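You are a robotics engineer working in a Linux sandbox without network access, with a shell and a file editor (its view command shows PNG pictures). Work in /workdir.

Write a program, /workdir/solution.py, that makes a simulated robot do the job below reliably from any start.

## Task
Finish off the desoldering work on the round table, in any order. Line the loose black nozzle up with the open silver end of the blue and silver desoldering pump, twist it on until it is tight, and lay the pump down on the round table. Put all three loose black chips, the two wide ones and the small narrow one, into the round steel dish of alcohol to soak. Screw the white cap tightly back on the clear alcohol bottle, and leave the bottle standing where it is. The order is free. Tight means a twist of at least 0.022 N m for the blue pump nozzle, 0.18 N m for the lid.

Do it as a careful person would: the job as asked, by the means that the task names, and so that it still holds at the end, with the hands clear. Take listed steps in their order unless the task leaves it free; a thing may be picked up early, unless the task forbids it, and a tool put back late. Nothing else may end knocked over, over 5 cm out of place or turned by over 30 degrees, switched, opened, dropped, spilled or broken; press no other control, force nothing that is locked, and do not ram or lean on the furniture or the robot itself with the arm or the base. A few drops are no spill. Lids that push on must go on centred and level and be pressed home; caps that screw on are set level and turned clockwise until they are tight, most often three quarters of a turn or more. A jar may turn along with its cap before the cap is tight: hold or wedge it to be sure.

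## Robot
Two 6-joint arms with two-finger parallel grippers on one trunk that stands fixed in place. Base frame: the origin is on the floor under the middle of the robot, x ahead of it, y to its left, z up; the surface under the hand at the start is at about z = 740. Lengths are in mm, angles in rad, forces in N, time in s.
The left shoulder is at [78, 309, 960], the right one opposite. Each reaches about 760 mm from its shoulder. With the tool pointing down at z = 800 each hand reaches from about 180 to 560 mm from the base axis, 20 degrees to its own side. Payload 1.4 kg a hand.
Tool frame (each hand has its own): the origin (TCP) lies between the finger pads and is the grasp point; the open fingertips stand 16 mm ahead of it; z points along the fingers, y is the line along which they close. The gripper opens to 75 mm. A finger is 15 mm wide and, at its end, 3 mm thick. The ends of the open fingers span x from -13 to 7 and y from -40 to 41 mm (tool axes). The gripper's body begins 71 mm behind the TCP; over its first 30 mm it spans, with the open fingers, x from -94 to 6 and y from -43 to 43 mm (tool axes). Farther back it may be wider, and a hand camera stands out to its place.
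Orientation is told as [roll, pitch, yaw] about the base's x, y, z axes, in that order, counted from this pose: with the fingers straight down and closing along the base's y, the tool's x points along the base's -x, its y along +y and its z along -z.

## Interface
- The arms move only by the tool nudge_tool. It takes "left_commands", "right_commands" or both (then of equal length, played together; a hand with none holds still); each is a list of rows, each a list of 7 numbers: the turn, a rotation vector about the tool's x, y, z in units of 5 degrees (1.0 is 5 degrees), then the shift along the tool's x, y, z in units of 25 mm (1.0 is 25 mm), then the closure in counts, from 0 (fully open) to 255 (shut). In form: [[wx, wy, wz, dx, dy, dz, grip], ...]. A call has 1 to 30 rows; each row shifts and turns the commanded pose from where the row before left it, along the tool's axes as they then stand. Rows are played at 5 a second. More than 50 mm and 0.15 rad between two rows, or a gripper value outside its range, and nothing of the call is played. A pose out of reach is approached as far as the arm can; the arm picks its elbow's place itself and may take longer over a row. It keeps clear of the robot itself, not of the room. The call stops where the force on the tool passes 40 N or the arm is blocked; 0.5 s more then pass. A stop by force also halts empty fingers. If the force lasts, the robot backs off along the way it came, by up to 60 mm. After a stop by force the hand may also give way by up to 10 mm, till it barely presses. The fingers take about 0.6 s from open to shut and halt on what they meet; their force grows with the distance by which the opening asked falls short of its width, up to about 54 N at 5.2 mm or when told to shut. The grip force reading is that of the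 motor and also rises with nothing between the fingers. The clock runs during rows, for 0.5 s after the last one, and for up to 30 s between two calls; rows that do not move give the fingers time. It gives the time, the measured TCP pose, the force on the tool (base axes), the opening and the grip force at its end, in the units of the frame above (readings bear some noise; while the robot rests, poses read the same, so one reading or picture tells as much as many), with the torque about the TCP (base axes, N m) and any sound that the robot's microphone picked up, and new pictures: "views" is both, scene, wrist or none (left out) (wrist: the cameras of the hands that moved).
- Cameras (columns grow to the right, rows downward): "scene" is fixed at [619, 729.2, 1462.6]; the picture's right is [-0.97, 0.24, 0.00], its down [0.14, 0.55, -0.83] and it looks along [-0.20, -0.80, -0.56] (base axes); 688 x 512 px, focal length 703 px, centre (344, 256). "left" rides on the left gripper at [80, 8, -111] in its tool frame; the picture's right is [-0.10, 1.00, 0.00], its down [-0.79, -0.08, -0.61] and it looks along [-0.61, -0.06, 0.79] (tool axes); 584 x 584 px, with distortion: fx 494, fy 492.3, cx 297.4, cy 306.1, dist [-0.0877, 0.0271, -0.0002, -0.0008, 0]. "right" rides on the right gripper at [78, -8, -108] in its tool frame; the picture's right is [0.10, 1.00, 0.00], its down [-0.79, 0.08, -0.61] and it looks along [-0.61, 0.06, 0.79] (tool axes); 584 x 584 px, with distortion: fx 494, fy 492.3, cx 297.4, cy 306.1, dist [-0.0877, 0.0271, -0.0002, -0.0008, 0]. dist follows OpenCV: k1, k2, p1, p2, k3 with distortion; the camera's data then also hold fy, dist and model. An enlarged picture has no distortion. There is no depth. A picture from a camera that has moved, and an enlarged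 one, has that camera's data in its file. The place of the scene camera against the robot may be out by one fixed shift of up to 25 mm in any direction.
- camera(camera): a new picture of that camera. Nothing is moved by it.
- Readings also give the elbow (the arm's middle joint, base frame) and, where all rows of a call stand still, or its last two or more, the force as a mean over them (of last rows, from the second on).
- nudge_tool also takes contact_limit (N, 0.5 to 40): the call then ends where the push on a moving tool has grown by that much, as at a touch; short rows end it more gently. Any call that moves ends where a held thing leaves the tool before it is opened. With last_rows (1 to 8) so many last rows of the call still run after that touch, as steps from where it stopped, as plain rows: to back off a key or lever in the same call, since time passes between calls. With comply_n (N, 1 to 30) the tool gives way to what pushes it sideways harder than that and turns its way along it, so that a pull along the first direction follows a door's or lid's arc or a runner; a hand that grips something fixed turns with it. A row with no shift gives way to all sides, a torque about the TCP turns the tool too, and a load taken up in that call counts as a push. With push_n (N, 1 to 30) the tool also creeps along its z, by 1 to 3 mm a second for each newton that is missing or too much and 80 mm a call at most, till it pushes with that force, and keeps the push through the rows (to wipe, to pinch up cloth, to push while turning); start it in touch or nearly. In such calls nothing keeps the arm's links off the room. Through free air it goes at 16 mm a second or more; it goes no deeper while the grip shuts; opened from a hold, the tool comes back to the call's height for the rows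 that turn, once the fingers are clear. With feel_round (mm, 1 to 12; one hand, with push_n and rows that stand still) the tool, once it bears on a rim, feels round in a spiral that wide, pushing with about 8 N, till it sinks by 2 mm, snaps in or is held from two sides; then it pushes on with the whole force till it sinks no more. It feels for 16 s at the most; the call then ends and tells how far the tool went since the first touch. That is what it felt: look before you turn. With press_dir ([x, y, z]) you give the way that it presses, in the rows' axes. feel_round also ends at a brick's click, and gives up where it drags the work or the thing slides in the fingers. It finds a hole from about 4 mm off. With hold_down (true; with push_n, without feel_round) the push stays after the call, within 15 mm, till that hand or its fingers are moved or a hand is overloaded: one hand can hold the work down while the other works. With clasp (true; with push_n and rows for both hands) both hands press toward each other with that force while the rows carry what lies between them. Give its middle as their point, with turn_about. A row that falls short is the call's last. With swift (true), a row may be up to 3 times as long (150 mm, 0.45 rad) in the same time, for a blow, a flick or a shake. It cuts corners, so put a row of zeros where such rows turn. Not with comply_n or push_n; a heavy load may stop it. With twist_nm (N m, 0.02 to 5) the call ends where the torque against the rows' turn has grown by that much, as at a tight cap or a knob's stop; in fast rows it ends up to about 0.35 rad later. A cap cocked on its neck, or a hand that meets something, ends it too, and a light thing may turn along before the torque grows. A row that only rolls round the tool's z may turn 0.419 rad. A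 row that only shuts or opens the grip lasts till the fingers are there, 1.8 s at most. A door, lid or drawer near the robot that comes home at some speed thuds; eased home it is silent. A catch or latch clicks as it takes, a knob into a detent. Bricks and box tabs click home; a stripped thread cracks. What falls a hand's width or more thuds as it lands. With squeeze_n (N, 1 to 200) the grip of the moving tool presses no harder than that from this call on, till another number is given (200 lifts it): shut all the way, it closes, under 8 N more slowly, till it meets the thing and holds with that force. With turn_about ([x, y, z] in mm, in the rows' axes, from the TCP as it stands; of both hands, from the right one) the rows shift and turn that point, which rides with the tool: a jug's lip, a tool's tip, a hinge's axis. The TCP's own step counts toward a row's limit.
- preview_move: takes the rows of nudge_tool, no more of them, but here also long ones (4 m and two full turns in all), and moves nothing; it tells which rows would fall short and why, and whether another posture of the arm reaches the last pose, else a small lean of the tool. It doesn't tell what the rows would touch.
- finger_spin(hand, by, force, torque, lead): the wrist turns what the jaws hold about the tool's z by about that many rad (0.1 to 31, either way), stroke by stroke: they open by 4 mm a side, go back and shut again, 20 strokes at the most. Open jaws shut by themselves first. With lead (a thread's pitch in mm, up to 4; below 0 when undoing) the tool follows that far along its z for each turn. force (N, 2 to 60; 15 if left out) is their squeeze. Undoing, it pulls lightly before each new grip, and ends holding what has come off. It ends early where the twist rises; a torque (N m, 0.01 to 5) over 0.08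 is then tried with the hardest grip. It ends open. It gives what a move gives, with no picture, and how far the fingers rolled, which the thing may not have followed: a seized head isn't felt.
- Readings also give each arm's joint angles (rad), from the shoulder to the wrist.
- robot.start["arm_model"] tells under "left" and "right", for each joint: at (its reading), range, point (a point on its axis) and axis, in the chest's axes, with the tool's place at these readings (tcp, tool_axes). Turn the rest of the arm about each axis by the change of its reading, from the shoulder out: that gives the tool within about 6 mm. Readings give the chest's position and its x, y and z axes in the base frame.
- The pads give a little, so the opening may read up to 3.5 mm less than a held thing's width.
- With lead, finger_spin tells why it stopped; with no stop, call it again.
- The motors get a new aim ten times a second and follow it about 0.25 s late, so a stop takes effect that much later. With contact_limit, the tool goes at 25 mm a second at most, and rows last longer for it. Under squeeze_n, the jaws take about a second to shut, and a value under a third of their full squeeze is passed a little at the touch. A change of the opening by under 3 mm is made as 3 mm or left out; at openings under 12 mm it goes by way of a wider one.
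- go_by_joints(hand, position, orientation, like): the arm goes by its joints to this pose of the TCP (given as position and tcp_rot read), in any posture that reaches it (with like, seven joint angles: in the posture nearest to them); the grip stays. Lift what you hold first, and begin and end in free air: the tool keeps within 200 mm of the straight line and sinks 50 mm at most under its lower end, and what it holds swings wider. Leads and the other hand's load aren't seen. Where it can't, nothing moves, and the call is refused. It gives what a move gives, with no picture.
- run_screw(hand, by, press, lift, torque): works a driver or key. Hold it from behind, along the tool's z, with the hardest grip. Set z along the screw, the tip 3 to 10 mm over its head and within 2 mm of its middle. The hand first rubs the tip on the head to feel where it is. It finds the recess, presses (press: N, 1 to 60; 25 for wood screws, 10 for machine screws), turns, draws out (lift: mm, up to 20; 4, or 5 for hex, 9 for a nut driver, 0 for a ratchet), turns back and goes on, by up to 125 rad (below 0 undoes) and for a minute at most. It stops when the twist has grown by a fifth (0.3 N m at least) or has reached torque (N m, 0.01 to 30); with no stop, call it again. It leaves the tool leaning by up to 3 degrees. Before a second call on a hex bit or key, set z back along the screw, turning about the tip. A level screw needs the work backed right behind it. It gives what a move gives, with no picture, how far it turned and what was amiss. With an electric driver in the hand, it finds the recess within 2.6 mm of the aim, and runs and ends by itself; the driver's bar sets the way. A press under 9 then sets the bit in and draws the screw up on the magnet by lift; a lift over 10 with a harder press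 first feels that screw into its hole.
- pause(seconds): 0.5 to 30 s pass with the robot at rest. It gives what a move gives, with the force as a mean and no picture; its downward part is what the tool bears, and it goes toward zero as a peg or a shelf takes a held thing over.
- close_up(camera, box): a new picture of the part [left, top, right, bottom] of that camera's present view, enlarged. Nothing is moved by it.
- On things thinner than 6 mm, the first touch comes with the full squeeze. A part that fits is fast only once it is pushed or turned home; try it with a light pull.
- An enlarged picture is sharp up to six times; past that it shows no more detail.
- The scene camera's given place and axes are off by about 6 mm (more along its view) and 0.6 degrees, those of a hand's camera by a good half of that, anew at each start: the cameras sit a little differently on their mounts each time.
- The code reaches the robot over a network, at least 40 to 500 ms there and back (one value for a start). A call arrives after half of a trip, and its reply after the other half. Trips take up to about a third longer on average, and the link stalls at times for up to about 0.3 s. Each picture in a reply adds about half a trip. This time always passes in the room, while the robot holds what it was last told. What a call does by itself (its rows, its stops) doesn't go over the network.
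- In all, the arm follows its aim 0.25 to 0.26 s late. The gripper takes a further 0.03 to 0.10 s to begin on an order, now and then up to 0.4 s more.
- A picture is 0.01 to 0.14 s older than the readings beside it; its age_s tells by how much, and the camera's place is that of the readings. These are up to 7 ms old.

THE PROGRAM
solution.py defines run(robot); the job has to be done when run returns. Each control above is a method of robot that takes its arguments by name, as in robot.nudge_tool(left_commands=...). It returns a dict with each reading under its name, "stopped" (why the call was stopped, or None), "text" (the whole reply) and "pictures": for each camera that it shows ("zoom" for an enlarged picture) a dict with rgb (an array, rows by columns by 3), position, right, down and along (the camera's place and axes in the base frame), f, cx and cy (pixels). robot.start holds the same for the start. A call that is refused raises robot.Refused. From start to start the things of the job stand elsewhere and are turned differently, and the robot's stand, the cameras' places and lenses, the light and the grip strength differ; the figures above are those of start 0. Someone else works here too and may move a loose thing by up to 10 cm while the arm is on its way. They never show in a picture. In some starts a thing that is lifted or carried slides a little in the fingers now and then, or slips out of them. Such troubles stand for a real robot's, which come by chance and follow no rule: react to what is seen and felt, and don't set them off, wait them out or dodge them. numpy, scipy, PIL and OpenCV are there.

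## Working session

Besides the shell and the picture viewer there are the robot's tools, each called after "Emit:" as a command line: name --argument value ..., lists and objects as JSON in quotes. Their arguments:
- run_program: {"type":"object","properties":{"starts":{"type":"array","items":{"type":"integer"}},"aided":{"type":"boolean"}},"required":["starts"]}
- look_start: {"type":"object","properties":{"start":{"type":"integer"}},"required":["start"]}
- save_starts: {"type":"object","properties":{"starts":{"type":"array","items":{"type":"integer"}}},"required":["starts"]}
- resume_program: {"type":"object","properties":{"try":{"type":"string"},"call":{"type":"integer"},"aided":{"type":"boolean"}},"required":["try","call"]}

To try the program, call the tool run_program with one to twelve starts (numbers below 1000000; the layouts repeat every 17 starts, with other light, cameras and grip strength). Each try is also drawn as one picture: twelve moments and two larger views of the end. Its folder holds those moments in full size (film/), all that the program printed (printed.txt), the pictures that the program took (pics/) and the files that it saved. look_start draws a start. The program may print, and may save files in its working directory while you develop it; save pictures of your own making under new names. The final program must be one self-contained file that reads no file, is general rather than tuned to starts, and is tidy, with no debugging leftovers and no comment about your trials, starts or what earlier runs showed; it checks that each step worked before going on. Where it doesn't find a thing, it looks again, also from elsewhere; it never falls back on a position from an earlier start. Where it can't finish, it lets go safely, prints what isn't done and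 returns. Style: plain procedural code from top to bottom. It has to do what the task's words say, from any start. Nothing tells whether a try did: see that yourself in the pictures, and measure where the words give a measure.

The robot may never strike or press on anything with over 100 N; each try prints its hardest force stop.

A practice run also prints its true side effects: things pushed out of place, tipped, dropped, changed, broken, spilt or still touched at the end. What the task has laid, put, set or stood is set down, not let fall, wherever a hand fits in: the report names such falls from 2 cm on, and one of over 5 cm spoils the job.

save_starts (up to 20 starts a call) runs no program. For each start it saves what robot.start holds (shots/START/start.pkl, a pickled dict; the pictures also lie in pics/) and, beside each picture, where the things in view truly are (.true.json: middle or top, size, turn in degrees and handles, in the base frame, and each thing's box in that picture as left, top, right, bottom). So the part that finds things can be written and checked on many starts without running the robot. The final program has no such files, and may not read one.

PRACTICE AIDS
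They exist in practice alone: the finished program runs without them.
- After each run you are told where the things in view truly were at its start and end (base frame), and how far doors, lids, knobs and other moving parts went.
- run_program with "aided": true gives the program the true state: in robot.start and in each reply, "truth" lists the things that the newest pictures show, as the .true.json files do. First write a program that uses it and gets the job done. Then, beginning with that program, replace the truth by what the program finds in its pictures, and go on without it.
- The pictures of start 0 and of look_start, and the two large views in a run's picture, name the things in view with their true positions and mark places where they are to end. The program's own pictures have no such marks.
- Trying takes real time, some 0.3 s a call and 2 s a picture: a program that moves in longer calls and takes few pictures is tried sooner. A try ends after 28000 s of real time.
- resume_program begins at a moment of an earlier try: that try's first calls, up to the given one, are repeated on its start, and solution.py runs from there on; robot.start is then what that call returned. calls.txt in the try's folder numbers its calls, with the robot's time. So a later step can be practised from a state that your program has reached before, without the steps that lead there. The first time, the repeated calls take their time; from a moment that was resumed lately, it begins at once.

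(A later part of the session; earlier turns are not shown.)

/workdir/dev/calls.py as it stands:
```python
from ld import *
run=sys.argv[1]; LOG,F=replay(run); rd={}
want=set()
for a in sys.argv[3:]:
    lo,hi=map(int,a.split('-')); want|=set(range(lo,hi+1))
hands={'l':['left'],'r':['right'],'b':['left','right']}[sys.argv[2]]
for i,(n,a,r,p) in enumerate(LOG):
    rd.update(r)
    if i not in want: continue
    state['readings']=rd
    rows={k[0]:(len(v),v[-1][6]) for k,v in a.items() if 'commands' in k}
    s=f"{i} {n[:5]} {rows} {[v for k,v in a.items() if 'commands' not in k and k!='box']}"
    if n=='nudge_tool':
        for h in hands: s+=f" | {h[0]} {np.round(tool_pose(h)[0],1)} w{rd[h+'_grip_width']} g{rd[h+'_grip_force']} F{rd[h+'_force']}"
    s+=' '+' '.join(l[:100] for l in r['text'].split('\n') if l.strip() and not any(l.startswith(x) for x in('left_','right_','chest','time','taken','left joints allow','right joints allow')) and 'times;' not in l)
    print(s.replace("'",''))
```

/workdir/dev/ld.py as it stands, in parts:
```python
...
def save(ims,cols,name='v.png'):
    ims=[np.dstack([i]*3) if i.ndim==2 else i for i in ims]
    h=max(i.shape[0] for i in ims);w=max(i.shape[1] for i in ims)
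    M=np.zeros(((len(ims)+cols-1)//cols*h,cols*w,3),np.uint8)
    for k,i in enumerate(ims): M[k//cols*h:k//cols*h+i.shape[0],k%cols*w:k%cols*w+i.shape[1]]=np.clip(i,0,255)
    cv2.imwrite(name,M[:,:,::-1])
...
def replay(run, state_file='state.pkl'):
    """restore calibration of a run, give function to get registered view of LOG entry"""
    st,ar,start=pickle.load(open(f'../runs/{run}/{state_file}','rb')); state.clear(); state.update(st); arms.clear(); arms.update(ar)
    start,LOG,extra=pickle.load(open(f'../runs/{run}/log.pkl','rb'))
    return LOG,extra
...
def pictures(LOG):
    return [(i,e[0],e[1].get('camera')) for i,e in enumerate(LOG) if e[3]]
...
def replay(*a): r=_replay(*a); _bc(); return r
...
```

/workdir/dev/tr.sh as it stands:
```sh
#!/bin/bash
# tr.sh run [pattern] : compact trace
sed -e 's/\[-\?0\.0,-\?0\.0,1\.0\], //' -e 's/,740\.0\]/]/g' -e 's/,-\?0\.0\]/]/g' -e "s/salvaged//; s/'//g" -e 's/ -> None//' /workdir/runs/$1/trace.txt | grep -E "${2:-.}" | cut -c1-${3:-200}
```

Emit:
run_program --starts '[87,88,89,90,91,92,93,94,95,96,97,98]'

```text
start 87: the program ran to its end; ended at 686 s after 394 calls; force stops 0; side effects: none; picture: runs/036_start87/film.png
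truly, at the start (base frame, mm): alcohol bottle middle [402.0, 195.0, 806.0], turned 1.0 degrees; salvaged KVM3618T driver chip middle [372.0, -81.0, 742.0], turned 101.0 degrees; wash dish middle [481.0, -99.0, 763.0], turned -45.0 degrees; salvaged KVM3618 driver chip middle [408.0, -202.0, 742.0], turned -112.0 degrees; logic chip middle [383.0, -3.0, 743.0], turned -127.0 degrees; blue desoldering pump middle [348.0, 21.0, 750.0], turned -52.0 degrees; round table top [495.0, 0.0, 740.0], turned -45.0 degrees; blue pump nozzle middle [297.0, -85.0, 753.0], turned -45.0 degrees; lid middle [255.0, 71.0, 748.0], turned -45.0 degrees; blue pump release button middle [360.0, 30.0, 761.0], slid to -0.0 (shut 0.0, open 2.0); blue pump plunger middle [399.0, 60.0, 753.0], slid to -0.0 (shut 0.0, open 26.0); newspaper middle [586.0, 100.0, 744.0], its own corners [[427.0, 76.0, 740.0], [454.0, 46.0, 740.0], [652.0, 227.0, 740.0], [626.0, 256.0, 740.0]], 57% lying open; blue soldering iron middle [588.0, -197.0, 755.0], turned -97.0 degrees; white pocket screwdriver middle [615.0, -74.0, 746.0], turned 174.0 degrees
truly, at the end (base frame, mm): alcohol bottle middle [404.0, 194.0, 806.0], turned -2.0 degrees; salvaged KVM3618T driver chip middle [490.0, -117.0, 746.0], turned -152.0 degrees; wash dish middle [481.0, -99.0, 763.0], turned -45.0 degrees; logic chip middle [463.0, -115.0, 748.0], turned -82.0 degrees; blue desoldering pump middle [350.0, 24.0, 750.0], turned -53.0 degrees; round table top [495.0, 0.0, 740.0], turned -45.0 degrees; lid middle [404.0, 194.0, 868.0], turned 23.0 degrees
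truly, parts that move: blue pump release button slides from 0 (shut) to 2 (open) mm: -0 at the start, -0 to -0 on the way, -0 at the end; blue pump plunger slides from 0 (shut) to 26 (open) mm: -0 at the start, -0 to -0 on the way, -0 at the end

start 88: the program ran to its end; ended at 868 s after 442 calls; force stops 0; side effects: none; picture: runs/036_start88/film.png
truly, at the start (base frame, mm): alcohol bottle middle [450.0, 205.0, 806.0], turned -102.0 degrees; salvaged KVM3618T driver chip middle [406.0, -97.0, 742.0], turned -119.0 degrees; wash dish middle [465.0, 6.0, 763.0], turned 49.0 degrees; salvaged KVM3618 driver chip middle [482.0, -188.0, 742.0], turned -61.0 degrees; logic chip middle [454.0, -115.0, 743.0], turned 163.0 degrees; blue desoldering pump middle [384.0, 56.0, 750.0], turned -52.0 degrees; round table top [530.0, 35.0, 740.0], turned -45.0 degrees; blue pump nozzle middle [332.0, -49.0, 753.0], turned -45.0 degrees; blue pump release button middle [395.0, 65.0, 761.0], slid to -0.0 (shut 0.0, open 2.0); lid middle [290.0, 106.0, 748.0], turned -45.0 degrees; blue pump plunger middle [434.0, 95.0, 753.0], slid to -0.0 (shut 0.0, open 26.0); blue soldering iron middle [624.0, -161.0, 755.0], turned -97.0 degrees; white pocket screwdriver middle [650.0, -39.0, 746.0], turned 174.0 degrees
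truly, at the end (base frame, mm): alcohol bottle middle [446.0, 200.0, 806.0], turned -112.0 degrees; wash dish middle [465.0, 6.0, 763.0], turned 49.0 degrees; logic chip middle [483.0, 31.0, 748.0], turned 142.0 degrees; blue desoldering pump middle [387.0, 56.0, 750.0], turned -52.0 degrees; round table top [530.0, 35.0, 740.0], turned -45.0 degrees; lid middle [446.0, 200.0, 868.0], turned 19.0 degrees
truly, parts that move: blue pump release button slides from 0 (shut) to 2 (open) mm: -0 at the start, -0 to -0 on the way, -0 at the end; blue pump plunger slides from 0 (shut) to 26 (open) mm: -0 at the start, -0 to -0 on the way, -0 at the end; green pump plunger slides from 0 (shut) to 26 (open) mm: -0 at the start, -0 to -0 on the way, -0 at the end

start 89: the program ran to its end; ended at 610 s after 321 calls; force stops 0; side effects: none; picture: runs/036_start89/film.png
truly, at the start (base frame, mm): alcohol bottle middle [402.0, 99.0, 806.0], turned 107.0 degrees; salvaged KVM3618T driver chip middle [404.0, -201.0, 742.0], turned 105.0 degrees; wash dish middle [462.0, -148.0, 763.0], turned 52.0 degrees; salvaged KVM3618 driver chip middle [492.0, -262.0, 742.0], turned -46.0 degrees; logic chip middle [431.0, -86.0, 743.0], turned 40.0 degrees; blue desoldering pump middle [384.0, -14.0, 750.0], turned -52.0 degrees; round table top [530.0, -35.0, 740.0], turned -45.0 degrees; lid middle [290.0, 35.0, 748.0], turned -45.0 degrees; blue pump release button middle [395.0, -6.0, 761.0], slid to -0.0 (shut 0.0, open 2.0); blue pump plunger middle [434.0, 24.0, 753.0], slid to -0.0 (shut 0.0, open 26.0); blue pump nozzle middle [332.0, -120.0, 753.0], turned -45.0 degrees; newspaper middle [621.0, 65.0, 744.0], its own corners [[462.0, 41.0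, 740.0], [489.0, 11.0, 740.0], [687.0, 191.0, 740.0], [661.0, 221.0, 740.0]], 57% lying open
truly, at the end (base frame, mm): alcohol bottle middle [401.0, 99.0, 806.0], turned 106.0 degrees; salvaged KVM3618T driver chip middle [475.0, -164.0, 746.0], turned -142.0 degrees; wash dish middle [462.0, -148.0, 763.0], turned 52.0 degrees; logic chip middle [480.0, -135.0, 747.0], turned -44.0 degrees; blue desoldering pump middle [386.0, -15.0, 750.0], turned -50.0 degrees; round table top [530.0, -35.0, 740.0], turned -45.0 degrees
truly, parts that move: blue pump release button slides from 0 (shut) to 2 (open) mm: -0 at the start, -0 to -0 on the way, -0 at the end; blue pump plunger slides from 0 (shut) to 26 (open) mm: -0 at the start, -0 to -0 on the way, -0 at the end

start 90: the program ran to its end; ended at 824 s after 471 calls; force stops 0; side effects: none; picture: runs/036_start90/film.png
truly, at the start (base frame, mm): alcohol bottle middle [449.0, 230.0, 806.0], turned -18.0 degrees; salvaged KVM3618T driver chip middle [506.0, -222.0, 742.0], turned -103.0 degrees; wash dish middle [437.0, -18.0, 763.0], turned -132.0 degrees; salvaged KVM3618 driver chip middle [470.0, -181.0, 742.0], turned 121.0 degrees; logic chip middle [476.0, -128.0, 743.0], turned 124.0 degrees; blue desoldering pump middle [384.0, 56.0, 750.0], turned -52.0 degrees; round table top [530.0, 36.0, 740.0], turned -45.0 degrees; blue pump nozzle middle [332.0, -49.0, 753.0], turned -45.0 degrees; blue pump release button middle [395.0, 65.0, 761.0], slid to -0.0 (shut 0.0, open 2.0); lid middle [290.0, 106.0, 748.0], turned -45.0 degrees; blue pump plunger middle [434.0, 95.0, 753.0], slid to -0.0 (shut 0.0, open 26.0); blue soldering iron middle [624.0, -161.0, 755.0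], turned -97.0 degrees; white pocket screwdriver middle [650.0, -39.0, 746.0], turned 174.0 degrees
truly, at the end (base frame, mm): alcohol bottle middle [450.0, 228.0, 806.0], turned -18.0 degrees; wash dish middle [437.0, -18.0, 763.0], turned -132.0 degrees; logic chip middle [443.0, -49.0, 748.0], turned -171.0 degrees; blue desoldering pump middle [378.0, 58.0, 750.0], turned -53.0 degrees; round table top [530.0, 36.0, 740.0], turned -45.0 degrees; lid middle [450.0, 228.0, 868.0], turned 23.0 degrees
truly, parts that move: blue pump release button slides from 0 (shut) to 2 (open) mm: -0 at the start, -0 to -0 on the way, -0 at the end; blue pump plunger slides from 0 (shut) to 26 (open) mm: -0 at the start, -0 to -0 on the way, -0 at the end; green pump plunger slides from 0 (shut) to 26 (open) mm: -0 at the start, -0 to -0 on the way, -0 at the end; green pump release button slides from 0 (shut) to 2 (open) mm: -0 at the start, -0 to -0 on the way, -0 at the end
Could not put a wide chip into the dish: the fingers missed the wide chip.
Could not put a wide chip into the dish: the right hand did not get where it was sent.

start 91: the program ran to its end; ended at 641 s after 337 calls; force stops 0; side effects: none; picture: runs/036_start91/film.png
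truly, at the start (base frame, mm): alcohol bottle middle [415.0, 194.0, 806.0], turned 32.0 degrees; salvaged KVM3618T driver chip middle [455.0, -132.0, 742.0], turned -43.0 degrees; wash dish middle [467.0, -13.0, 763.0], turned 3.0 degrees; salvaged KVM3618 driver chip middle [489.0, -215.0, 742.0], turned -8.0 degrees; logic chip middle [374.0, -97.0, 743.0], turned -66.0 degrees; blue desoldering pump middle [384.0, 56.0, 750.0], turned -52.0 degrees; round table top [530.0, 35.0, 740.0], turned -45.0 degrees; lid middle [290.0, 106.0, 748.0], turned -45.0 degrees; blue pump release button middle [395.0, 65.0, 761.0], slid to -0.0 (shut 0.0, open 2.0); blue pump nozzle middle [332.0, -49.0, 753.0], turned -45.0 degrees; blue pump plunger middle [434.0, 95.0, 753.0], slid to -0.0 (shut 0.0, open 26.0); newspaper middle [621.0, 135.0, 744.0], its own corners [[462.0, 112.0, 740.0], [489.0, 82.0, 740.0], [687.0, 262.0, 740.0], [661.0, 291.0, 740.0]], 57% lying open; blue soldering iron middle [624.0, -161.0, 755.0], turned -97.0 degrees; white pocket screwdriver middle [650.0, -39.0, 746.0], turned 174.0 degrees
truly, at the end (base frame, mm): alcohol bottle middle [416.0, 192.0, 806.0], turned 30.0 degrees; wash dish middle [467.0, -13.0, 763.0], turned 3.0 degrees; logic chip middle [489.0, -4.0, 747.0], turned -67.0 degrees; blue desoldering pump middle [387.0, 58.0, 750.0], turned -52.0 degrees; round table top [530.0, 35.0, 740.0], turned -45.0 degrees; lid middle [416.0, 192.0, 868.0], turned 36.0 degrees
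truly, parts that move: blue pump release button slides from 0 (shut) to 2 (open) mm: -0 at the start, -0 to -0 on the way, -0 at the end; blue pump plunger slides from 0 (shut) to 26 (open) mm: -0 at the start, -0 to -0 on the way, -0 at the end; green pump plunger slides from 0 (shut) to 26 (open) mm: -0 at the start, -0 to -0 on the way, -0 at the end

start 92: the program ran to its end; ended at 648 s after 366 calls; force stops 0; side effects: none; picture: runs/036_start92/film.png
truly, at the start (base frame, mm): alcohol bottle middle [490.0, 129.0, 806.0], turned 3.0 degrees; salvaged KVM3618T driver chip middle [451.0, -67.0, 742.0], turned 90.0 degrees; wash dish middle [520.0, -107.0, 763.0], turned -140.0 degrees; salvaged KVM3618 driver chip middle [507.0, -225.0, 742.0], turned -158.0 degrees; logic chip middle [413.0, -110.0, 743.0], turned 36.0 degrees; blue desoldering pump middle [419.0, 21.0, 750.0], turned -52.0 degrees; round table top [566.0, 0.0, 740.0], turned -45.0 degrees; blue pump nozzle middle [368.0, -85.0, 753.0], turned -45.0 degrees; blue pump release button middle [430.0, 30.0, 761.0], slid to -0.0 (shut 0.0, open 2.0); lid middle [325.0, 71.0, 748.0], turned -45.0 degrees; blue pump plunger middle [469.0, 60.0, 753.0], slid to -0.0 (shut 0.0, open 26.0)
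truly, at the end (base frame, mm): alcohol bottle middle [490.0, 127.0, 806.0], turned 2.0 degrees; salvaged KVM3618T driver chip middle [516.0, -88.0, 746.0], turned 2.0 degrees; wash dish middle [520.0, -107.0, 763.0], turned -140.0 degrees; logic chip middle [541.0, -98.0, 747.0], turned 113.0 degrees; blue desoldering pump middle [423.0, 18.0, 750.0], turned -53.0 degrees; round table top [566.0, 0.0, 740.0], turned -45.0 degrees
truly, parts that move: blue pump release button slides from 0 (shut) to 2 (open) mm: -0 at the start, -0 to -0 on the way, -0 at the end; blue pump plunger slides from 0 (shut) to 26 (open) mm: -0 at the start, -0 to -0 on the way, -0 at the end; green pump plunger slides from 0 (shut) to 26 (open) mm: -0 at the start, -0 to -0 on the way, -0 at the end

start 93: the program ran to its end; ended at 684 s after 404 calls; force stops 0; side effects: none; picture: runs/036_start93/film.png
truly, at the start (base frame, mm): alcohol bottle middle [512.0, 117.0, 806.0], turned 123.0 degrees; salvaged KVM3618T driver chip middle [529.0, -233.0, 742.0], turned -76.0 degrees; wash dish middle [587.0, -134.0, 763.0], turned -45.0 degrees; salvaged KVM3618 driver chip middle [582.0, -293.0, 742.0], turned 19.0 degrees; logic chip middle [499.0, -122.0, 743.0], turned -137.0 degrees; blue desoldering pump middle [454.0, -14.0, 750.0], turned -52.0 degrees; round table top [601.0, -35.0, 740.0], turned -45.0 degrees; blue pump nozzle middle [403.0, -120.0, 753.0], turned -45.0 degrees; lid middle [361.0, 35.0, 748.0], turned -45.0 degrees; blue pump release button middle [466.0, -6.0, 761.0], slid to -0.0 (shut 0.0, open 2.0); blue pump plunger middle [505.0, 24.0, 753.0], slid to -0.0 (shut 0.0, open 26.0)
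truly, at the end (base frame, mm): alcohol bottle middle [516.0, 118.0, 806.0], turned 123.0 degrees; wash dish middle [587.0, -134.0, 763.0], turned -45.0 degrees; salvaged KVM3618 driver chip middle [599.0, -119.0, 750.0], turned 151.0 degrees; logic chip middle [576.0, -137.0, 750.0], turned -43.0 degrees; blue desoldering pump middle [458.0, -17.0, 750.0], turned -52.0 degrees; round table top [601.0, -35.0, 740.0], turned -45.0 degrees
truly, parts that move: blue pump release button slides from 0 (shut) to 2 (open) mm: -0 at the start, -0 to -0 on the way, -0 at the end; blue pump plunger slides from 0 (shut) to 26 (open) mm: -0 at the start, -0 to -0 on the way, -0 at the end; green pump plunger slides from 0 (shut) to 26 (open) mm: -0 at the start, -0 to -0 on the way, -0 at the end; green pump release button slides from 0 (shut) to 2 (open) mm: -0 at the start, -0 to -0 on the way, -0 at the end
Could not put the narrow chip into the dish: the fingers missed the narrow chip.

start 94: the program ran to its end; ended at 566 s after 335 calls; force stops 0; side effects: none; picture: runs/036_start94/film.png
truly, at the start (base frame, mm): alcohol bottle middle [422.0, 192.0, 806.0], turned -84.0 degrees; salvaged KVM3618T driver chip middle [390.0, -36.0, 742.0], turned 1.0 degrees; wash dish middle [516.0, -63.0, 763.0], turned -45.0 degrees; salvaged KVM3618 driver chip middle [375.0, -106.0, 742.0], turned -79.0 degrees; logic chip middle [448.0, -23.0, 743.0], turned 6.0 degrees; blue desoldering pump middle [384.0, 56.0, 750.0], turned -52.0 degrees; round table top [530.0, 36.0, 740.0], turned -45.0 degrees; blue pump nozzle middle [332.0, -49.0, 753.0], turned -45.0 degrees; blue pump release button middle [395.0, 65.0, 761.0], slid to -0.0 (shut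 0.0, open 2.0); lid middle [290.0, 106.0, 748.0], turned -45.0 degrees; blue pump plunger middle [434.0, 95.0, 753.0], slid to -0.0 (shut 0.0, open 26.0); blue soldering iron middle [624.0, -161.0, 755.0], turned -97.0 degrees; white pocket screwdriver middle [650.0, -39.0, 746.0], turned 174.0 degrees
truly, at the end (base frame, mm): alcohol bottle middle [421.0, 189.0, 806.0], turned -83.0 degrees; salvaged KVM3618T driver chip middle [510.0, -49.0, 746.0], turned -139.0 degrees; wash dish middle [516.0, -63.0, 763.0], turned -45.0 degrees; salvaged KVM3618 driver chip middle [524.0, -79.0, 746.0], turned 30.0 degrees; logic chip middle [545.0, -56.0, 747.0], turned -80.0 degrees; blue desoldering pump middle [382.0, 60.0, 750.0], turned -53.0 degrees; round table top [530.0, 36.0, 740.0], turned -45.0 degrees; lid middle [421.0, 189.0, 868.0], turned 37.0 degrees
truly, parts that move: blue pump release button slides from 0 (shut) to 2 (open) mm: -0 at the start, -0 to -0 on the way, -0 at the end; blue pump plunger slides from 0 (shut) to 26 (open) mm: -0 at the start, -0 to -0 on the way, -0 at the end

start 95: the program ran to its end; ended at 643 s after 371 calls; force stops 0; side effects: none; picture: runs/036_start95/film.png
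truly, at the start (base frame, mm): alcohol bottle middle [464.0, 187.0, 806.0], turned 113.0 degrees; salvaged KVM3618T driver chip middle [459.0, -117.0, 742.0], turned 94.0 degrees; wash dish middle [542.0, -50.0, 763.0], turned 130.0 degrees; salvaged KVM3618 driver chip middle [511.0, -172.0, 742.0], turned 9.0 degrees; logic chip middle [476.0, -22.0, 743.0], turned 21.0 degrees; blue desoldering pump middle [454.0, 56.0, 750.0], turned -52.0 degrees; round table top [601.0, 36.0, 740.0], turned -45.0 degrees; blue pump nozzle middle [403.0, -49.0, 753.0], turned -45.0 degrees; lid middle [361.0, 106.0, 748.0], turned -45.0 degrees; blue pump plunger middle [505.0, 95.0, 753.0], slid to -0.0 (shut 0.0, open 26.0)
truly, at the end (base frame, mm): alcohol bottle middle [468.0, 188.0, 806.0], turned 112.0 degrees; wash dish middle [542.0, -50.0, 763.0], turned 130.0 degrees; salvaged KVM3618 driver chip middle [537.0, -54.0, 750.0], turned -62.0 degrees; logic chip middle [567.0, -58.0, 747.0], turned 57.0 degrees; blue desoldering pump middle [458.0, 59.0, 750.0], turned -51.0 degrees; round table top [601.0, 36.0, 740.0], turned -45.0 degrees
truly, parts that move: blue pump plunger slides from 0 (shut) to 26 (open) mm: -0 at the start, -0 to -0 on the way, -0 at the end; blue pump release button slides from 0 (shut) to 2 (open) mm: -0 at the start, -0 to -0 on the way, -0 at the end; green pump plunger slides from 0 (shut) to 26 (open) mm: -0 at the start, -0 to -0 on the way, -0 at the end

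start 96: the program ran to its end; ended at 795 s after 393 calls; force stops 0; side effects: none; picture: runs/036_start96/film.png
truly, at the start (base frame, mm): alcohol bottle middle [385.0, 107.0, 806.0], turned -52.0 degrees; salvaged KVM3618T driver chip middle [419.0, -53.0, 742.0], turned 50.0 degrees; wash dish middle [504.0, -76.0, 763.0], turned -157.0 degrees; salvaged KVM3618 driver chip middle [401.0, -125.0, 742.0], turned -158.0 degrees; logic chip middle [334.0, -51.0, 743.0], turned -13.0 degrees; blue desoldering pump middle [419.0, 21.0, 750.0], turned -52.0 degrees; round table top [566.0, 0.0, 740.0], turned -45.0 degrees; lid middle [325.0, 71.0, 748.0], turned -45.0 degrees; blue pump nozzle middle [368.0, -85.0, 753.0], turned -45.0 degrees; blue pump release button middle [430.0, 30.0, 761.0], slid to -0.0 (shut 0.0, open 2.0); blue pump plunger middle [469.0, 60.0, 753.0], slid to -0.0 (shut 0.0, open 26.0); newspaper middle [657.0, 100.0, 744.0], its own corners [[498.0, 76.0, 740.0], [524.0, 46.0, 740.0], [722.0, 227.0, 740.0], [697.0, 256.0, 740.0]], 57% lying open; blue soldering iron middle [659.0, -197.0, 755.0], turned -97.0 degrees; white pocket screwdriver middle [686.0, -75.0, 746.0], turned 174.0 degrees
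truly, at the end (base frame, mm): alcohol bottle middle [384.0, 102.0, 806.0], turned -59.0 degrees; wash dish middle [504.0, -76.0, 763.0], turned -157.0 degrees; blue desoldering pump middle [407.0, 17.0, 750.0], turned -55.0 degrees; round table top [566.0, 0.0, 740.0], turned -45.0 degrees
truly, parts that move: blue pump release button slides from 0 (shut) to 2 (open) mm: -0 at the start, -0 to -0 on the way, -0 at the end; blue pump plunger slides from 0 (shut) to 26 (open) mm: -0 at the start, -0 to -0 on the way, -0 at the end; green pump plunger slides from 0 (shut) to 26 (open) mm: -0 at the start, -0 to -0 on the way, -0 at the end
Could not screw the nozzle on the pump: the pump slipped out of the left hand.

start 97: the program ran to its end; ended at 787 s after 438 calls; force stops 0; side effects: none; picture: runs/036_start97/film.png
truly, at the start (base frame, mm): alcohol bottle middle [473.0, 158.0, 806.0], turned -89.0 degrees; salvaged KVM3618T driver chip middle [423.0, -198.0, 742.0], turned -39.0 degrees; wash dish middle [490.0, -101.0, 763.0], turned 24.0 degrees; salvaged KVM3618 driver chip middle [452.0, -245.0, 742.0], turned -88.0 degrees; logic chip middle [385.0, -139.0, 743.0], turned 55.0 degrees; blue desoldering pump middle [384.0, -14.0, 750.0], turned -52.0 degrees; round table top [530.0, -35.0, 740.0], turned -45.0 degrees; blue pump nozzle middle [332.0, -120.0, 753.0], turned -45.0 degrees; blue pump release button middle [395.0, -6.0, 761.0], slid to -0.0 (shut 0.0, open 2.0); lid middle [290.0, 35.0, 748.0], turned -45.0 degrees; blue pump plunger middle [434.0, 24.0, 753.0], slid to -0.0 (shut 0.0, open 26.0); blue soldering iron middle [624.0, -232.0, 755.0], turned -97.0 degrees; white pocket screwdriver middle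 [650.0, -110.0, 746.0], turned 174.0 degrees
truly, at the end (base frame, mm): alcohol bottle middle [471.0, 152.0, 806.0], turned -90.0 degrees; wash dish middle [490.0, -101.0, 763.0], turned 24.0 degrees; blue desoldering pump middle [378.0, -13.0, 750.0], turned -51.0 degrees; round table top [530.0, -35.0, 740.0], turned -45.0 degrees
truly, parts that move: blue pump release button slides from 0 (shut) to 2 (open) mm: -0 at the start, -0 to -0 on the way, -0 at the end; blue pump plunger slides from 0 (shut) to 26 (open) mm: -0 at the start, -0 to -0 on the way, -0 at the end; green pump plunger slides from 0 (shut) to 26 (open) mm: -0 at the start, -0 to -0 on the way, -0 at the end
Could not screw the nozzle on the pump: the pump slipped out of the left hand.

start 98: the program ran to its end; ended at 587 s after 364 calls; force stops 0; side effects: none; picture: runs/036_start98/film.png
truly, at the start (base frame, mm): alcohol bottle middle [496.0, 276.0, 806.0], turned 62.0 degrees; salvaged KVM3618T driver chip middle [509.0, 40.0, 742.0], turned -158.0 degrees; wash dish middle [552.0, -28.0, 763.0], turned -45.0 degrees; salvaged KVM3618 driver chip middle [502.0, -129.0, 742.0], turned 48.0 degrees; logic chip middle [512.0, -86.0, 743.0], turned -45.0 degrees; blue desoldering pump middle [419.0, 92.0, 750.0], turned -52.0 degrees; round table top [566.0, 71.0, 740.0], turned -45.0 degrees; blue pump nozzle middle [368.0, -14.0, 753.0], turned -45.0 degrees; lid middle [325.0, 141.0, 748.0], turned -45.0 degrees; blue pump release button middle [430.0, 100.0, 761.0], slid to -0.0 (shut 0.0, open 2.0); blue pump plunger middle [469.0, 130.0, 753.0], slid to -0.0 (shut 0.0, open 26.0)
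truly, at the end (base frame, mm): alcohol bottle middle [495.0, 277.0, 806.0], turned 61.0 degrees; salvaged KVM3618T driver chip middle [555.0, -37.0, 746.0], turned -155.0 degrees; wash dish middle [552.0, -28.0, 763.0], turned -45.0 degrees; salvaged KVM3618 driver chip middle [564.0, -13.0, 749.0], turned 150.0 degrees; logic chip middle [542.0, -23.0, 750.0], turned -28.0 degrees; blue desoldering pump middle [423.0, 89.0, 750.0], turned -49.0 degrees; round table top [566.0, 71.0, 740.0], turned -45.0 degrees; lid middle [495.0, 277.0, 868.0], turned -3.0 degrees
truly, parts that move: blue pump release button slides from 0 (shut) to 2 (open) mm: -0 at the start, -0 to -0 on the way, -0 at the end; blue pump plunger slides from 0 (shut) to 26 (open) mm: -0 at the start, -0 to -0 on the way, -0 at the end; green pump plunger slides from 0 (shut) to 26 (open) mm: -0 at the start, -0 to -0 on the way, -0 at the end
```

```bash
cd /workdir/dev; python3 rs.py 036; for s in 96 97; do echo == $s; ./tr.sh 036_start$s 'RAISED|pump|SOUND|mouth|whole, 9' 170 | head -24; done; echo == 90; ./tr.sh 036_start90 'RAISED|wide|SOUND|dish' 170
```

```text
87 pk11 cap FFFTT 276° Mz0.25 noz FFFTT rel 55.9 51.0 56.9 | di60 cap90 bot68 cob81 noz93 pu31 mou83 wi48 na80 | F11 unreg0 
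88 pk17 cap FFFFT 280° Mz0.05 noz FFFTT rel 49.4 58.9 52.7 | di62 cap98 bot68 cob89 noz87 pu33 mou74 wi60 na89 | F15 unreg0 
89 pk1 cap FFFTT 273° Mz0.25 noz FFTT rel 50.5 57.0 51.2 | di62 cap77 bot67 cob82 noz91 pu32 mou82 wi50 na95 | F7 unreg0 
90 pk11 cap FFFTT 276° Mz0.12 noz FFTT rel 54.9 50.8 57.8 | di61 cap77 bot68 cob71 noz92 pu31 mou80 wi57 na81 | F10 unreg0 
91 pk1 cap FFFTT 274° Mz0.17 noz FFFTT rel 50.9 49.2 46.3 | di61 cap96 bot76 cob90 noz89 pu36 mou63 wi69 na87 | F6 unreg0 
92 pk5 cap FFFTT 272° Mz0.18 noz FFFFTT rel 50.8 53.0 49.9 | di63 cap98 bot76 cob69 noz90 pu33 mou76 wi59 na88 | F10 unreg0 
93 pk6 cap FFFTT 270° Mz0.17 noz FFFTT rel 54.9 57.3 50.4 | di68 cap96 bot64 cob71 noz91 pu27 mou78 wi0 na85 | F11 unreg0 
94 pk1 cap FFFTT 268° Mz0.30 noz FFFTT rel 52.8 55.7 53.5 | di62 cap96 bot72 cob86 noz89 pu32 mou67 wi70 na95 | F13 unreg0 
95 pk6 cap FFFTT 272° Mz0.19 noz FFFFTT rel 51.1 56.9 55.8 | di63 cap88 bot61 cob68 noz92 pu32 mou81 wi66 na80 | F11 unreg0 
96 pk1 cap FFFTT 282° Mz0.42 noz FFFTT rel 49.3 51.6 51.0 | di57 cap83 bot68 cob90 noz88 pu32 wi64 na83 mou80 | F11 unreg1 
97 pk6 cap FFFTT 273° Mz0.24 noz FFFTT rel 50.7 58.2 55.3 | di65 cap96 bot65 cob64 noz91 pu27 wi55 na84 mou81 | F9 unreg0 
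98 pk1 cap FFFFFFT 275° Mz0.16 noz FFFFFT rel 57.4 54.9 54.3 | di65 cap85 bot71 cob72 noz94 pu33 mou64 wi67 na35 | F9 unreg0 
== 96
[27 56.6] find -> (pump, [418.1,28.4], 0.67, 0.74) 
[122 236.5] best_way (pump, [418.1,28.4], 0.67, 0.74) ... -> [left, 3.14, 0.0] 
[144 279.3] refine_flat -> (pump, [414.0,25.7], 0.67, 0.41) d=[-4.2,-2.7] dyaw=0.00
[144 279.3] refine_flat -> (pump, [414.2,26.1], 0.67, 0.32) d=[-3.9,-2.4] dyaw=0.00
[152 289.6] pick_up (pump, [418.1,28.4], 0.67, 0.74) [left, 3.14, 0.0] w=18.0 foot=[27.8,0.0,17.1]
[194 380.0] find -> (pump, [403.7,26.0], 0.63, 0.72) 
[281 565.2] best_way (pump, [403.7,26.0], 0.63, 0.72) ... -> [left, 3.14, 0.0] 
[302 606.4] refine_flat -> (pump, [399.7,22.8], 0.63, 0.41) d=[-3.9,-3.2] dyaw=0.00
[302 606.4] refine_flat -> (pump, [399.4,23.1], 0.63, 0.32) d=[-4.3,-2.9] dyaw=0.00
[312 618.2] pick_up (pump, [403.7,26.0], 0.63, 0.72) [left, 3.14, 0.0] w=18.0 foot=[28.2,-0.2,18.9]
[332 667.8] fit_round -> [[399.9,-123.7,947.0], [-0.0,0.01,1.0], 0.8] (whole, 9.25, 0) d=[-0.01,0.06,-0.96]
[337 670.8] fit_round -> [[399.7,-124.5,947.4], [-0.01,0.02,1.0], 0.82] (whole, 9.25, 0) d=[-0.19,-0.79,0.35]
[385 776.9] touch left pump from [-1.3,-0.9,8.3] miss [2.3,0.1,4.3] foot [405.9,26.1,740.7] F [1.9, -3.3, 2.3]
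== 97
[27 53.6] find -> (pump, [390.0,-13.3], 0.67, 0.73) 
[166 270.4] best_way (pump, [390.0,-13.3], 0.67, 0.73) ... -> [left, 3.14, 0.0] 
[190 314.7] refine_flat -> (pump, [385.7,-14.4], 0.63, 0.43) d=[-4.3,-1.1] dyaw=-0.04
[190 314.7] refine_flat -> (pump, [398.6,-3.8], 0.63, 0.31) d=[8.5,9.5] dyaw=-0.04
[200 326.4] pick_up (pump, [390.0,-13.3], 0.67, 0.73) [left, 3.14, 0.0] w=17.9 foot=[28.6,-0.2,18.2]
[242 414.4] find -> (pump, [383.4,-10.5], 0.69, 0.66) 
[329 573.5] best_way (pump, [383.4,-10.5], 0.69, 0.66) ... -> [left, 3.14, 0.0] 
[350 612.1] refine_flat -> (pump, [378.5,-12.5], 0.65, 0.41) d=[-4.9,-2.0] dyaw=-0.04
[350 612.1] refine_flat -> (pump, [392.0,-1.0], 0.65, 0.27) d=[8.5,9.5] dyaw=-0.04
[358 622.0] pick_up (pump, [383.4,-10.5], 0.69, 0.66) [left, 3.14, 0.0] w=17.9 foot=[26.2,0.0,18.3]
[380 672.2] fit_round -> [[400.2,-98.3,949.7], [-0.01,-0.01,1.0], 0.81] (whole, 9.25, 0) d=[-0.12,0.09,-0.31]
[385 674.9] fit_round -> [[400.5,-98.8,949.9], [-0.01,-0.02,1.0], 0.82] (whole, 9.25, 0) d=[0.28,-0.5,0.22]
[430 770.3] touch left pump from [0.2,-0.1,9.8] miss [-0.9,-0.5,5.2] foot [380.8,-12.6,741.9] F [-0.2, 0.0, 3.2]
== 90
[27 52.6] find -> (dish, [435.0,-20.4], 0.0, 0.71) 
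[27 52.6] find -> (wide chip, [462.8,-184.2], 2.09, 0.85) 
[27 52.6] find -> (wide chip, [504.3,-224.4], 4.45, 0.8) 
[307 511.2] best_way (wide chip, [504.3,-224.4], 4.45, 0.8) ... -> [right, 1.57, 0.25] 
[310 517.0] refine_flat -> (wide chip, [504.4,-224.5], 4.49, 0.81) d=[0.04,-0.09] dyaw=0.04
[310 517.0] refine_flat -> (wide chip, [504.2,-224.5], 4.49, 0.7) d=[-0.11,-0.05] dyaw=0.04
[317 526.7] pick_up RAISED Trouble(the fingers missed the wide chip)
[343 581.3] find -> (dish, [435.1,-20.4], 0.0, 0.73) 
[343 581.3] find -> (wide chip, [462.9,-184.3], 2.09, 0.86) 
[343 581.3] find -> (wide chip, [552.4,-183.0], 4.45, 0.67) 
[343 581.3] best_way (wide chip, [462.9,-184.3], 2.09, 0.86) ... -> [right, -1.57, 0.25] 
[346 598.0] refine_flat -> (wide chip, [463.0,-184.2], 2.09, 0.77) d=[0.04,0.04] dyaw=0.00
[346 598.0] refine_flat -> (wide chip, [463.0,-184.1], 2.09, 0.69) d=[0.07,0.11] dyaw=0.00
[355 609.2] pick_up (wide chip, [462.9,-184.3], 2.09, 0.86) [right, -1.57, 0.25] w=30.2 foot=[3.5,-0.0,17.1]
[358 617.5] find -> (dish, [435.3,-20.0], 0.0, 0.67) 
[363 623.5] touch right wide chip from [0.3,-0.3,16.3] miss [-0.45,0.42,-0.43] foot [417.2,-4.8,760.1] F [-3.8, -2.9, 1.8]
[364 624.9] touch right wide chip from [-0.5,0.4,4.6] miss [-0.2,1.5,-0.6] foot [417.6,-3.6,754.9] F [-5.5, -4.0, 1.4]
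[367 628.0] find -> (dish, [435.2,-19.9], 0.0, 0.63) 
[368 631.4] check_left_in_dish []
[385 663.5] find -> (dish, [435.4,-20.3], 0.0, 0.61) 
[394 673.9] find -> (dish, [435.3,-20.5], 0.0, 0.61) 
[395 676.2] check_left_in_dish []
[399 686.4] best_way (wide chip, [552.4,-183.0], 4.45, 0.67) ... -> [right, 1.57, 0.4] 
[402 692.9] refine_flat -> (wide chip, [552.9,-183.2], 4.45, 0.58) d=[0.52,-0.25] dyaw=0.00
[402 692.9] refine_flat -> (wide chip, [552.7,-183.1], 4.45, 0.63) d=[0.36,-0.12] dyaw=0.00
[415 706.7] pick_up RAISED Trouble(the right hand did not get where it was sent)
[440 761.2] find -> (dish, [435.1,-20.4], 0.0, 0.72) 
[440 761.2] find -> (wide chip, [552.3,-183.1], 4.45, 0.71) 
[440 761.2] best_way (wide chip, [552.3,-183.1], 4.45, 0.71) ... -> [right, 1.57, 0.55] 
[443 776.4] refine_flat -> (wide chip, [553.1,-183.4], 4.45, 0.64) d=[0.79,-0.31] dyaw=0.00
[443 776.4] refine_flat -> (wide chip, [552.8,-183.3], 4.45, 0.65) d=[0.52,-0.26] dyaw=0.00
[454 789.0] pick_up (wide chip, [552.3,-183.1], 4.45, 0.71) [right, 1.57, 0.55] w=30.2 foot=[5.8,-0.0,16.7]
[458 800.6] find -> (dish, [435.6,-20.5], 0.0, 0.65) 
[462 805.8] touch right wide chip from [0.5,-0.3,16.3] miss [-1.3,-0.2,-0.7] foot [446.9,-24.5,762.6] F [3.0, 1.3, 0.0]
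[463 807.1] touch right wide chip from [-1.3,-0.2,4.3] miss [-1.8,-2.0,-0.5] foot [446.4,-26.4,757.8] F [-3.2, -2.9, 1.5]
[466 810.2] find -> (dish, [435.7,-20.4], 0.0, 0.65) 
[467 813.2] check_left_in_dish []
```

View /workdir/runs/036_start96/film.png

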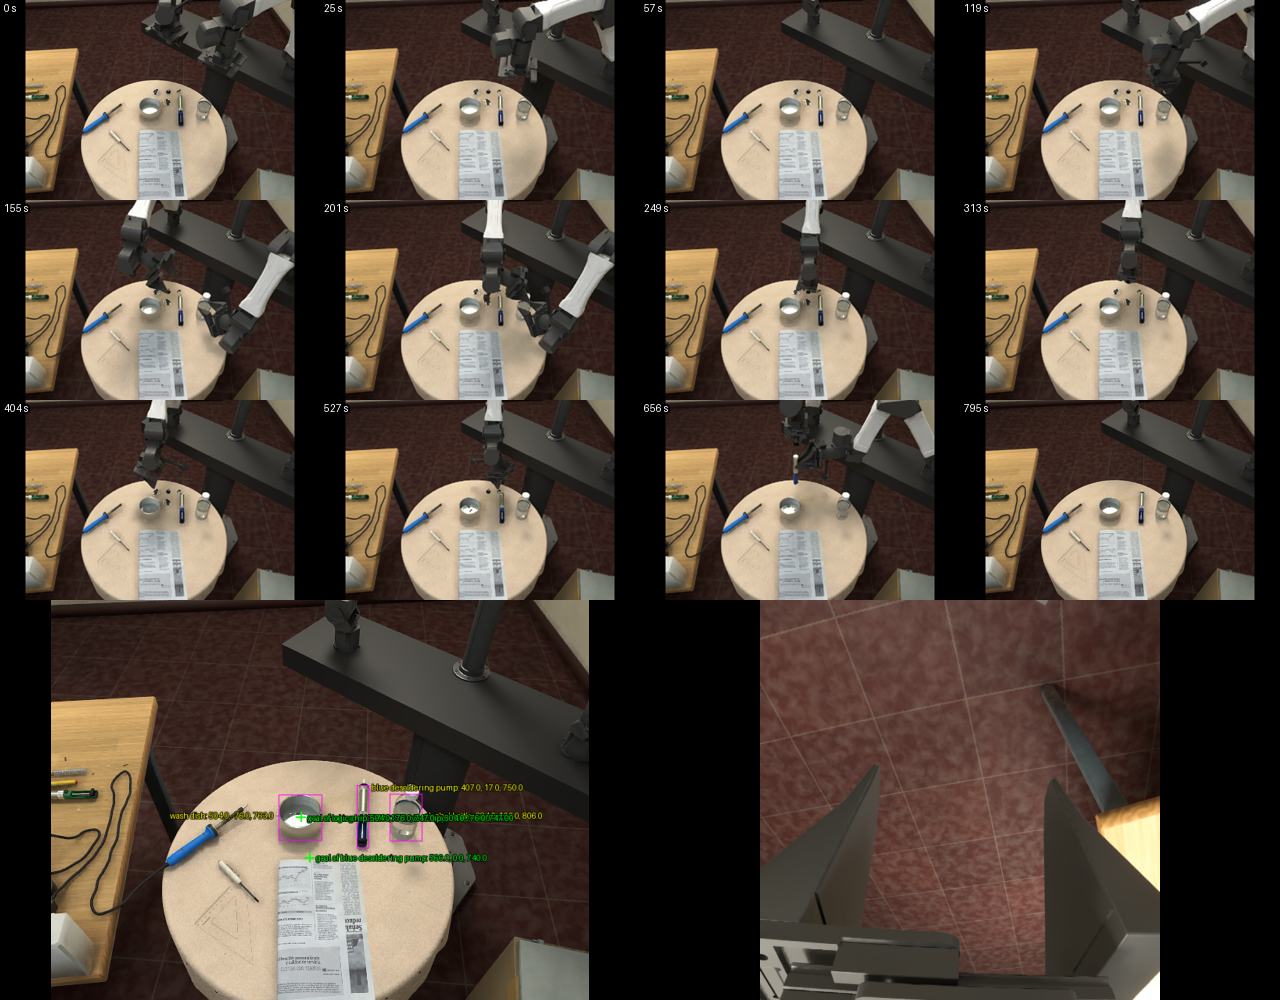

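```bash
cd /workdir/dev; python3 calls.py 036_start96 l 149-158 | cut -c1-330; echo; python3 calls.py 036_start97 l 197-205| cut -c1-330; echo; python3 calls.py 036_start90 r 400-416| cut -c1-250; ./tr.sh 036_start98 'narrow' 150;  ./tr.sh 036_start93 'wide|narrow' 150 | head -20
```

```text
149 nudge {l: (2, 146)} [] | l [396.8  11.1 759.4] w32.2 g0.2 F[-0.7, 1.1, 2.0] 
150 nudge {l: (1, 255)} [45] | l [395.9  12.1 757.4] w18.0 g49.7 F[-3.5, 2.1, 1.5] 
151 nudge {l: (5, 255)} [] | l [395.2  12.9 773.1] w18.0 g49.8 F[1.1, -1.7, -2.5] 
152 nudge {l: (12, 255)} [] | l [394.8  13.1 849.9] w0.0 g36.6 F[0.1, 0.2, 0.1] stopped in row 6 (left hand): the held thing left the tool; the commanded pose is now the measured o
153 nudge {l: (1, 204)} [200] | l [394.6  13.  850. ] w15.1 g0.1 F[0.0, 0.4, -0.4] 
154 nudge {l: (5, 204)} [] | l [394.7  14.6 916.7] w15.1 g0.1 F[-1.1, -0.1, -3.2] 
155 nudge {l: (30, 204)} [] | l [ 194.1  490.7 1004.3] w15.1 g0.1 F[5.3, 4.0, 3.2] 
156 nudge {l: (6, 204)} [] | l [ 132.6  487.6 1008.3] w15.1 g0.0 F[1.5, 2.2, 1.3] 
157 nudge {r: (1, 255)} [] | l [ 132.7  487.4 1008.3] w15.1 g0.0 F[1.1, 1.9, 1.9] 
158 nudge {r: (17, 255)} [] | l [ 132.6  487.3 1008.2] w15.1 g0.1 F[1.0, 2.2, 1.3] 

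197 nudge {l: (2, 146)} [] | l [366.9 -32.7 758.6] w31.5 g0.1 F[-0.9, 3.8, 2.2] 
198 nudge {l: (1, 255)} [45] | l [367.5 -32.  758.5] w17.9 g40.1 F[-3.4, 4.0, 3.1] 
199 nudge {l: (5, 255)} [] | l [366.7 -29.9 774.5] w17.9 g41.0 F[-2.0, 2.7, -2.8] 
200 nudge {l: (13, 255)} [] | l [367.3 -30.8 825.7] w0.0 g26.5 F[-0.6, 0.3, -0.3] stopped in row 4 (left hand): the held thing left the tool; the commanded pose is now the measured o
201 nudge {l: (1, 204)} [200] | l [367.3 -30.6 825.8] w14.8 g0.0 F[0.2, 0.1, 0.5] 
202 nudge {l: (4, 204)} [] | l [366.8 -29.4 874. ] w14.8 g0.0 F[-3.9, 4.0, -2.0] left hand out of reach, approached as far as the arm can: row 4 (row 4: the arm would meet the other
203 nudge {l: (30, 204)} [] | l [215.9 497.2 994.5] w14.8 g0.1 F[2.1, 2.1, 1.3] 
204 nudge {l: (6, 204)} [] | l [ 137.2  498.5 1005.1] w14.8 g0.1 F[0.4, 2.7, 1.7] 
205 nudge {r: (1, 255)} [] | l [ 137.1  498.5 1005. ] w14.8 g0.0 F[1.2, 1.5, 1.2] 

400 nudge {r: (1, 105)} [200] | r [ 550.5 -181.4  820.5] w43.9 g0.0 F[-2.2, -0.6, 0.6] 
401 camer {} [right] 
402 nudge {r: (3, 105)} [] | r [ 550.  -182.7  787. ] w43.9 g0.1 F[-0.2, -0.5, 2.4] 
403 nudge {r: (1, 105)} [] | r [ 550.  -184.2  785.8] w43.9 g0.1 F[2.6, 0.3, 2.1] 
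404 nudge {r: (4, 105)} [] | r [ 551.5 -182.6  768.7] w43.9 g0.0 F[-1.3, 0.1, 5.2] 
405 camer {} [right] 
406 nudge {r: (2, 105)} [] | r [ 552.  -183.7  767.8] w43.9 g0.0 F[-7.7, -3.0, 7.2] 
407 nudge {r: (2, 105)} [] | r [ 551.8 -181.8  767.8] w43.7 g0.0 F[-6.3, -3.4, 9.3] 
408 nudge {r: (2, 105)} [] | r [ 552.6 -183.6  767.2] w43.7 g0.0 F[-3.6, -0.7, 11.1] 
409 nudge {r: (2, 105)} [] | r [ 552.2 -181.5  766.8] w43.7 g0.0 F[-7.1, -3.0, 12.5] 
410 nudge {r: (2, 105)} [] | r [ 552.7 -183.   766.6] w43.7 g0.0 F[-7.0, -2.0, 13.6] 
411 nudge {r: (2, 105)} [] | r [ 552.5 -181.5  766.3] w43.7 g0.0 F[-4.4, -2.4, 14.3] 
412 nudge {r: (2, 105)} [] | r [ 552.8 -182.   765.9] w43.7 g0.0 F[-1.9, -0.7, 17.4] 
413 nudge {r: (2, 105)} [] | r [ 553.  -183.   765.6] w43.7 g0.0 F[-6.7, -2.0, 17.1] 
414 nudge {r: (1, 105)} [] | r [ 553.  -181.3  765.6] w43.7 g0.1 F[-3.6, -1.8, 18.1] 
415 nudge {r: (4, 105)} [] | r [ 536.  -186.3  769.1] w43.9 g0.1 F[-1.2, -0.4, -2.5] 
416 nudge {r: (20, 105)} [] | r [ 136.1 -489.2 1007.1] w43.9 g0.1 F[2.8, -2.7, 1.7] 
[27 50.7] find -> (narrow chip, [504.6,-86.8], 2.36, 0.84) 
[333 541.4] best_way (narrow chip, [504.6,-86.8], 2.36, 0.84) ... -> [right, -1.57, 0.7] 
[336 548.5] refine_flat -> (narrow chip, [499.0,-92.2], 2.4, 0.35) d=[-5.6,-5.4] dyaw=0.04
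[336 548.5] refine_flat -> (narrow chip, [505.8,-86.4], 2.44, 0.7) d=[1.2,0.3] dyaw=0.08
[345 558.5] pick_up (narrow chip, [504.6,-86.8], 2.36, 0.84) [right, -1.57, 0.7] w=18.5 foot=[6.8,-0.0,16.2]
[356 572.8] touch right narrow chip from [1.2,-0.3,17.5] miss [-1.0,0.7,-1.6] foot [535.4,-21.9,758.1] F [2.9, 1.7, 1.4]
[357 573.8] touch right narrow chip from [-1.0,0.7,3.4] miss [0.0,-1.1,-0.3] foot [536.5,-23.7,754.3] F [5.9, 3.9, 0.2]
[27 51.6] find -> (wide chip, [538.7,-226.3], 4.97, 0.85) 
[27 51.6] find -> (wide chip, [588.5,-283.4], 0.34, 0.77) 
[27 51.6] find -> (narrow chip, [504.6,-117.1], 0.75, 0.92) 
[275 464.5] best_way (wide chip, [538.7,-226.3], 4.97, 0.85) ... -> [right, 1.57, 0.4] 
[278 469.8] refine_flat -> (wide chip, [539.3,-226.0], 4.97, 0.86) d=[0.55,0.29] dyaw=0.00
[278 469.8] refine_flat -> (wide chip, [539.2,-226.1], 4.97, 0.52) d=[0.46,0.21] dyaw=0.00
[286 479.5] pick_up (wide chip, [538.7,-226.3], 4.97, 0.85) [right, 1.57, 0.4] w=30.0 foot=[4.0,0.0,17.6]
[297 493.4] touch right wide chip from [0.8,-0.1,15.4] miss [0.9,1.4,3.8] foot [604.7,-134.4,760.9] F [-3.4, -2.2, 2.1]
[298 495.0] touch right wide chip from [0.9,1.4,8.8] miss [0.5,-0.6,2.8] foot [604.3,-136.5,754.9] F [-0.9, -1.1, 1.4]
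[305 508.7] best_way (wide chip, [588.5,-283.4], 0.34, 0.77) ... -> [right, -1.57, 0.4] 
[308 514.1] refine_flat -> (wide chip, [588.8,-283.3], 0.34, 0.36) d=[0.28,0.06] dyaw=0.00
[308 514.1] refine_flat -> (wide chip, [543.0,-328.9], 0.14, -0.0) d=[-45.5,-45.5] dyaw=-0.20
[316 523.5] pick_up (wide chip, [588.5,-283.4], 0.34, 0.77) [right, -1.57, 0.4] w=30.0 foot=[4.9,-0.0,17.1]
[328 542.4] touch right wide chip from [-0.8,0.6,15.1] miss [0.5,-0.8,2.2] foot [600.5,-118.0,762.4] F [-5.6, -0.9, 1.3]
[329 543.8] touch right wide chip from [0.5,-0.8,7.2] miss [1.1,1.2,2.1] foot [601.1,-115.9,757.3] F [-7.2, -1.7, 1.9]
[336 559.1] best_way (narrow chip, [504.6,-117.1], 0.75, 0.92) ... -> [right, -1.57, 0.55] 
[339 565.7] refine_flat -> (narrow chip, [505.2,-117.2], 0.75, 0.85) d=[0.54,-0.09] dyaw=0.00
[339 565.7] refine_flat -> (narrow chip, [505.3,-117.2], 0.75, 0.88) d=[0.64,-0.15] dyaw=0.00
[345 573.9] pick_up RAISED Trouble(the fingers missed the narrow chip)
[373 630.6] find -> (narrow chip, [478.3,-169.8], 0.83, 0.93) 
```

```bash
cd /workdir/dev; python3 - <<'E'
from ld import *
LOG,F=replay('036_start90')
ims=[LOG[i][3]['right']['rgb'] for i in (401,405)]
i=[p[0] for p in pictures(LOG) if p[0]>443][0]
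ims.append(LOG[i][3]['right']['rgb'])
LOG,F=replay('036_start93')
ims.append(LOG[307][3]['right']['rgb'])
save([cv2.resize(i,(450,450)) for i in ims],2)
E
```

```text
(no output)
```

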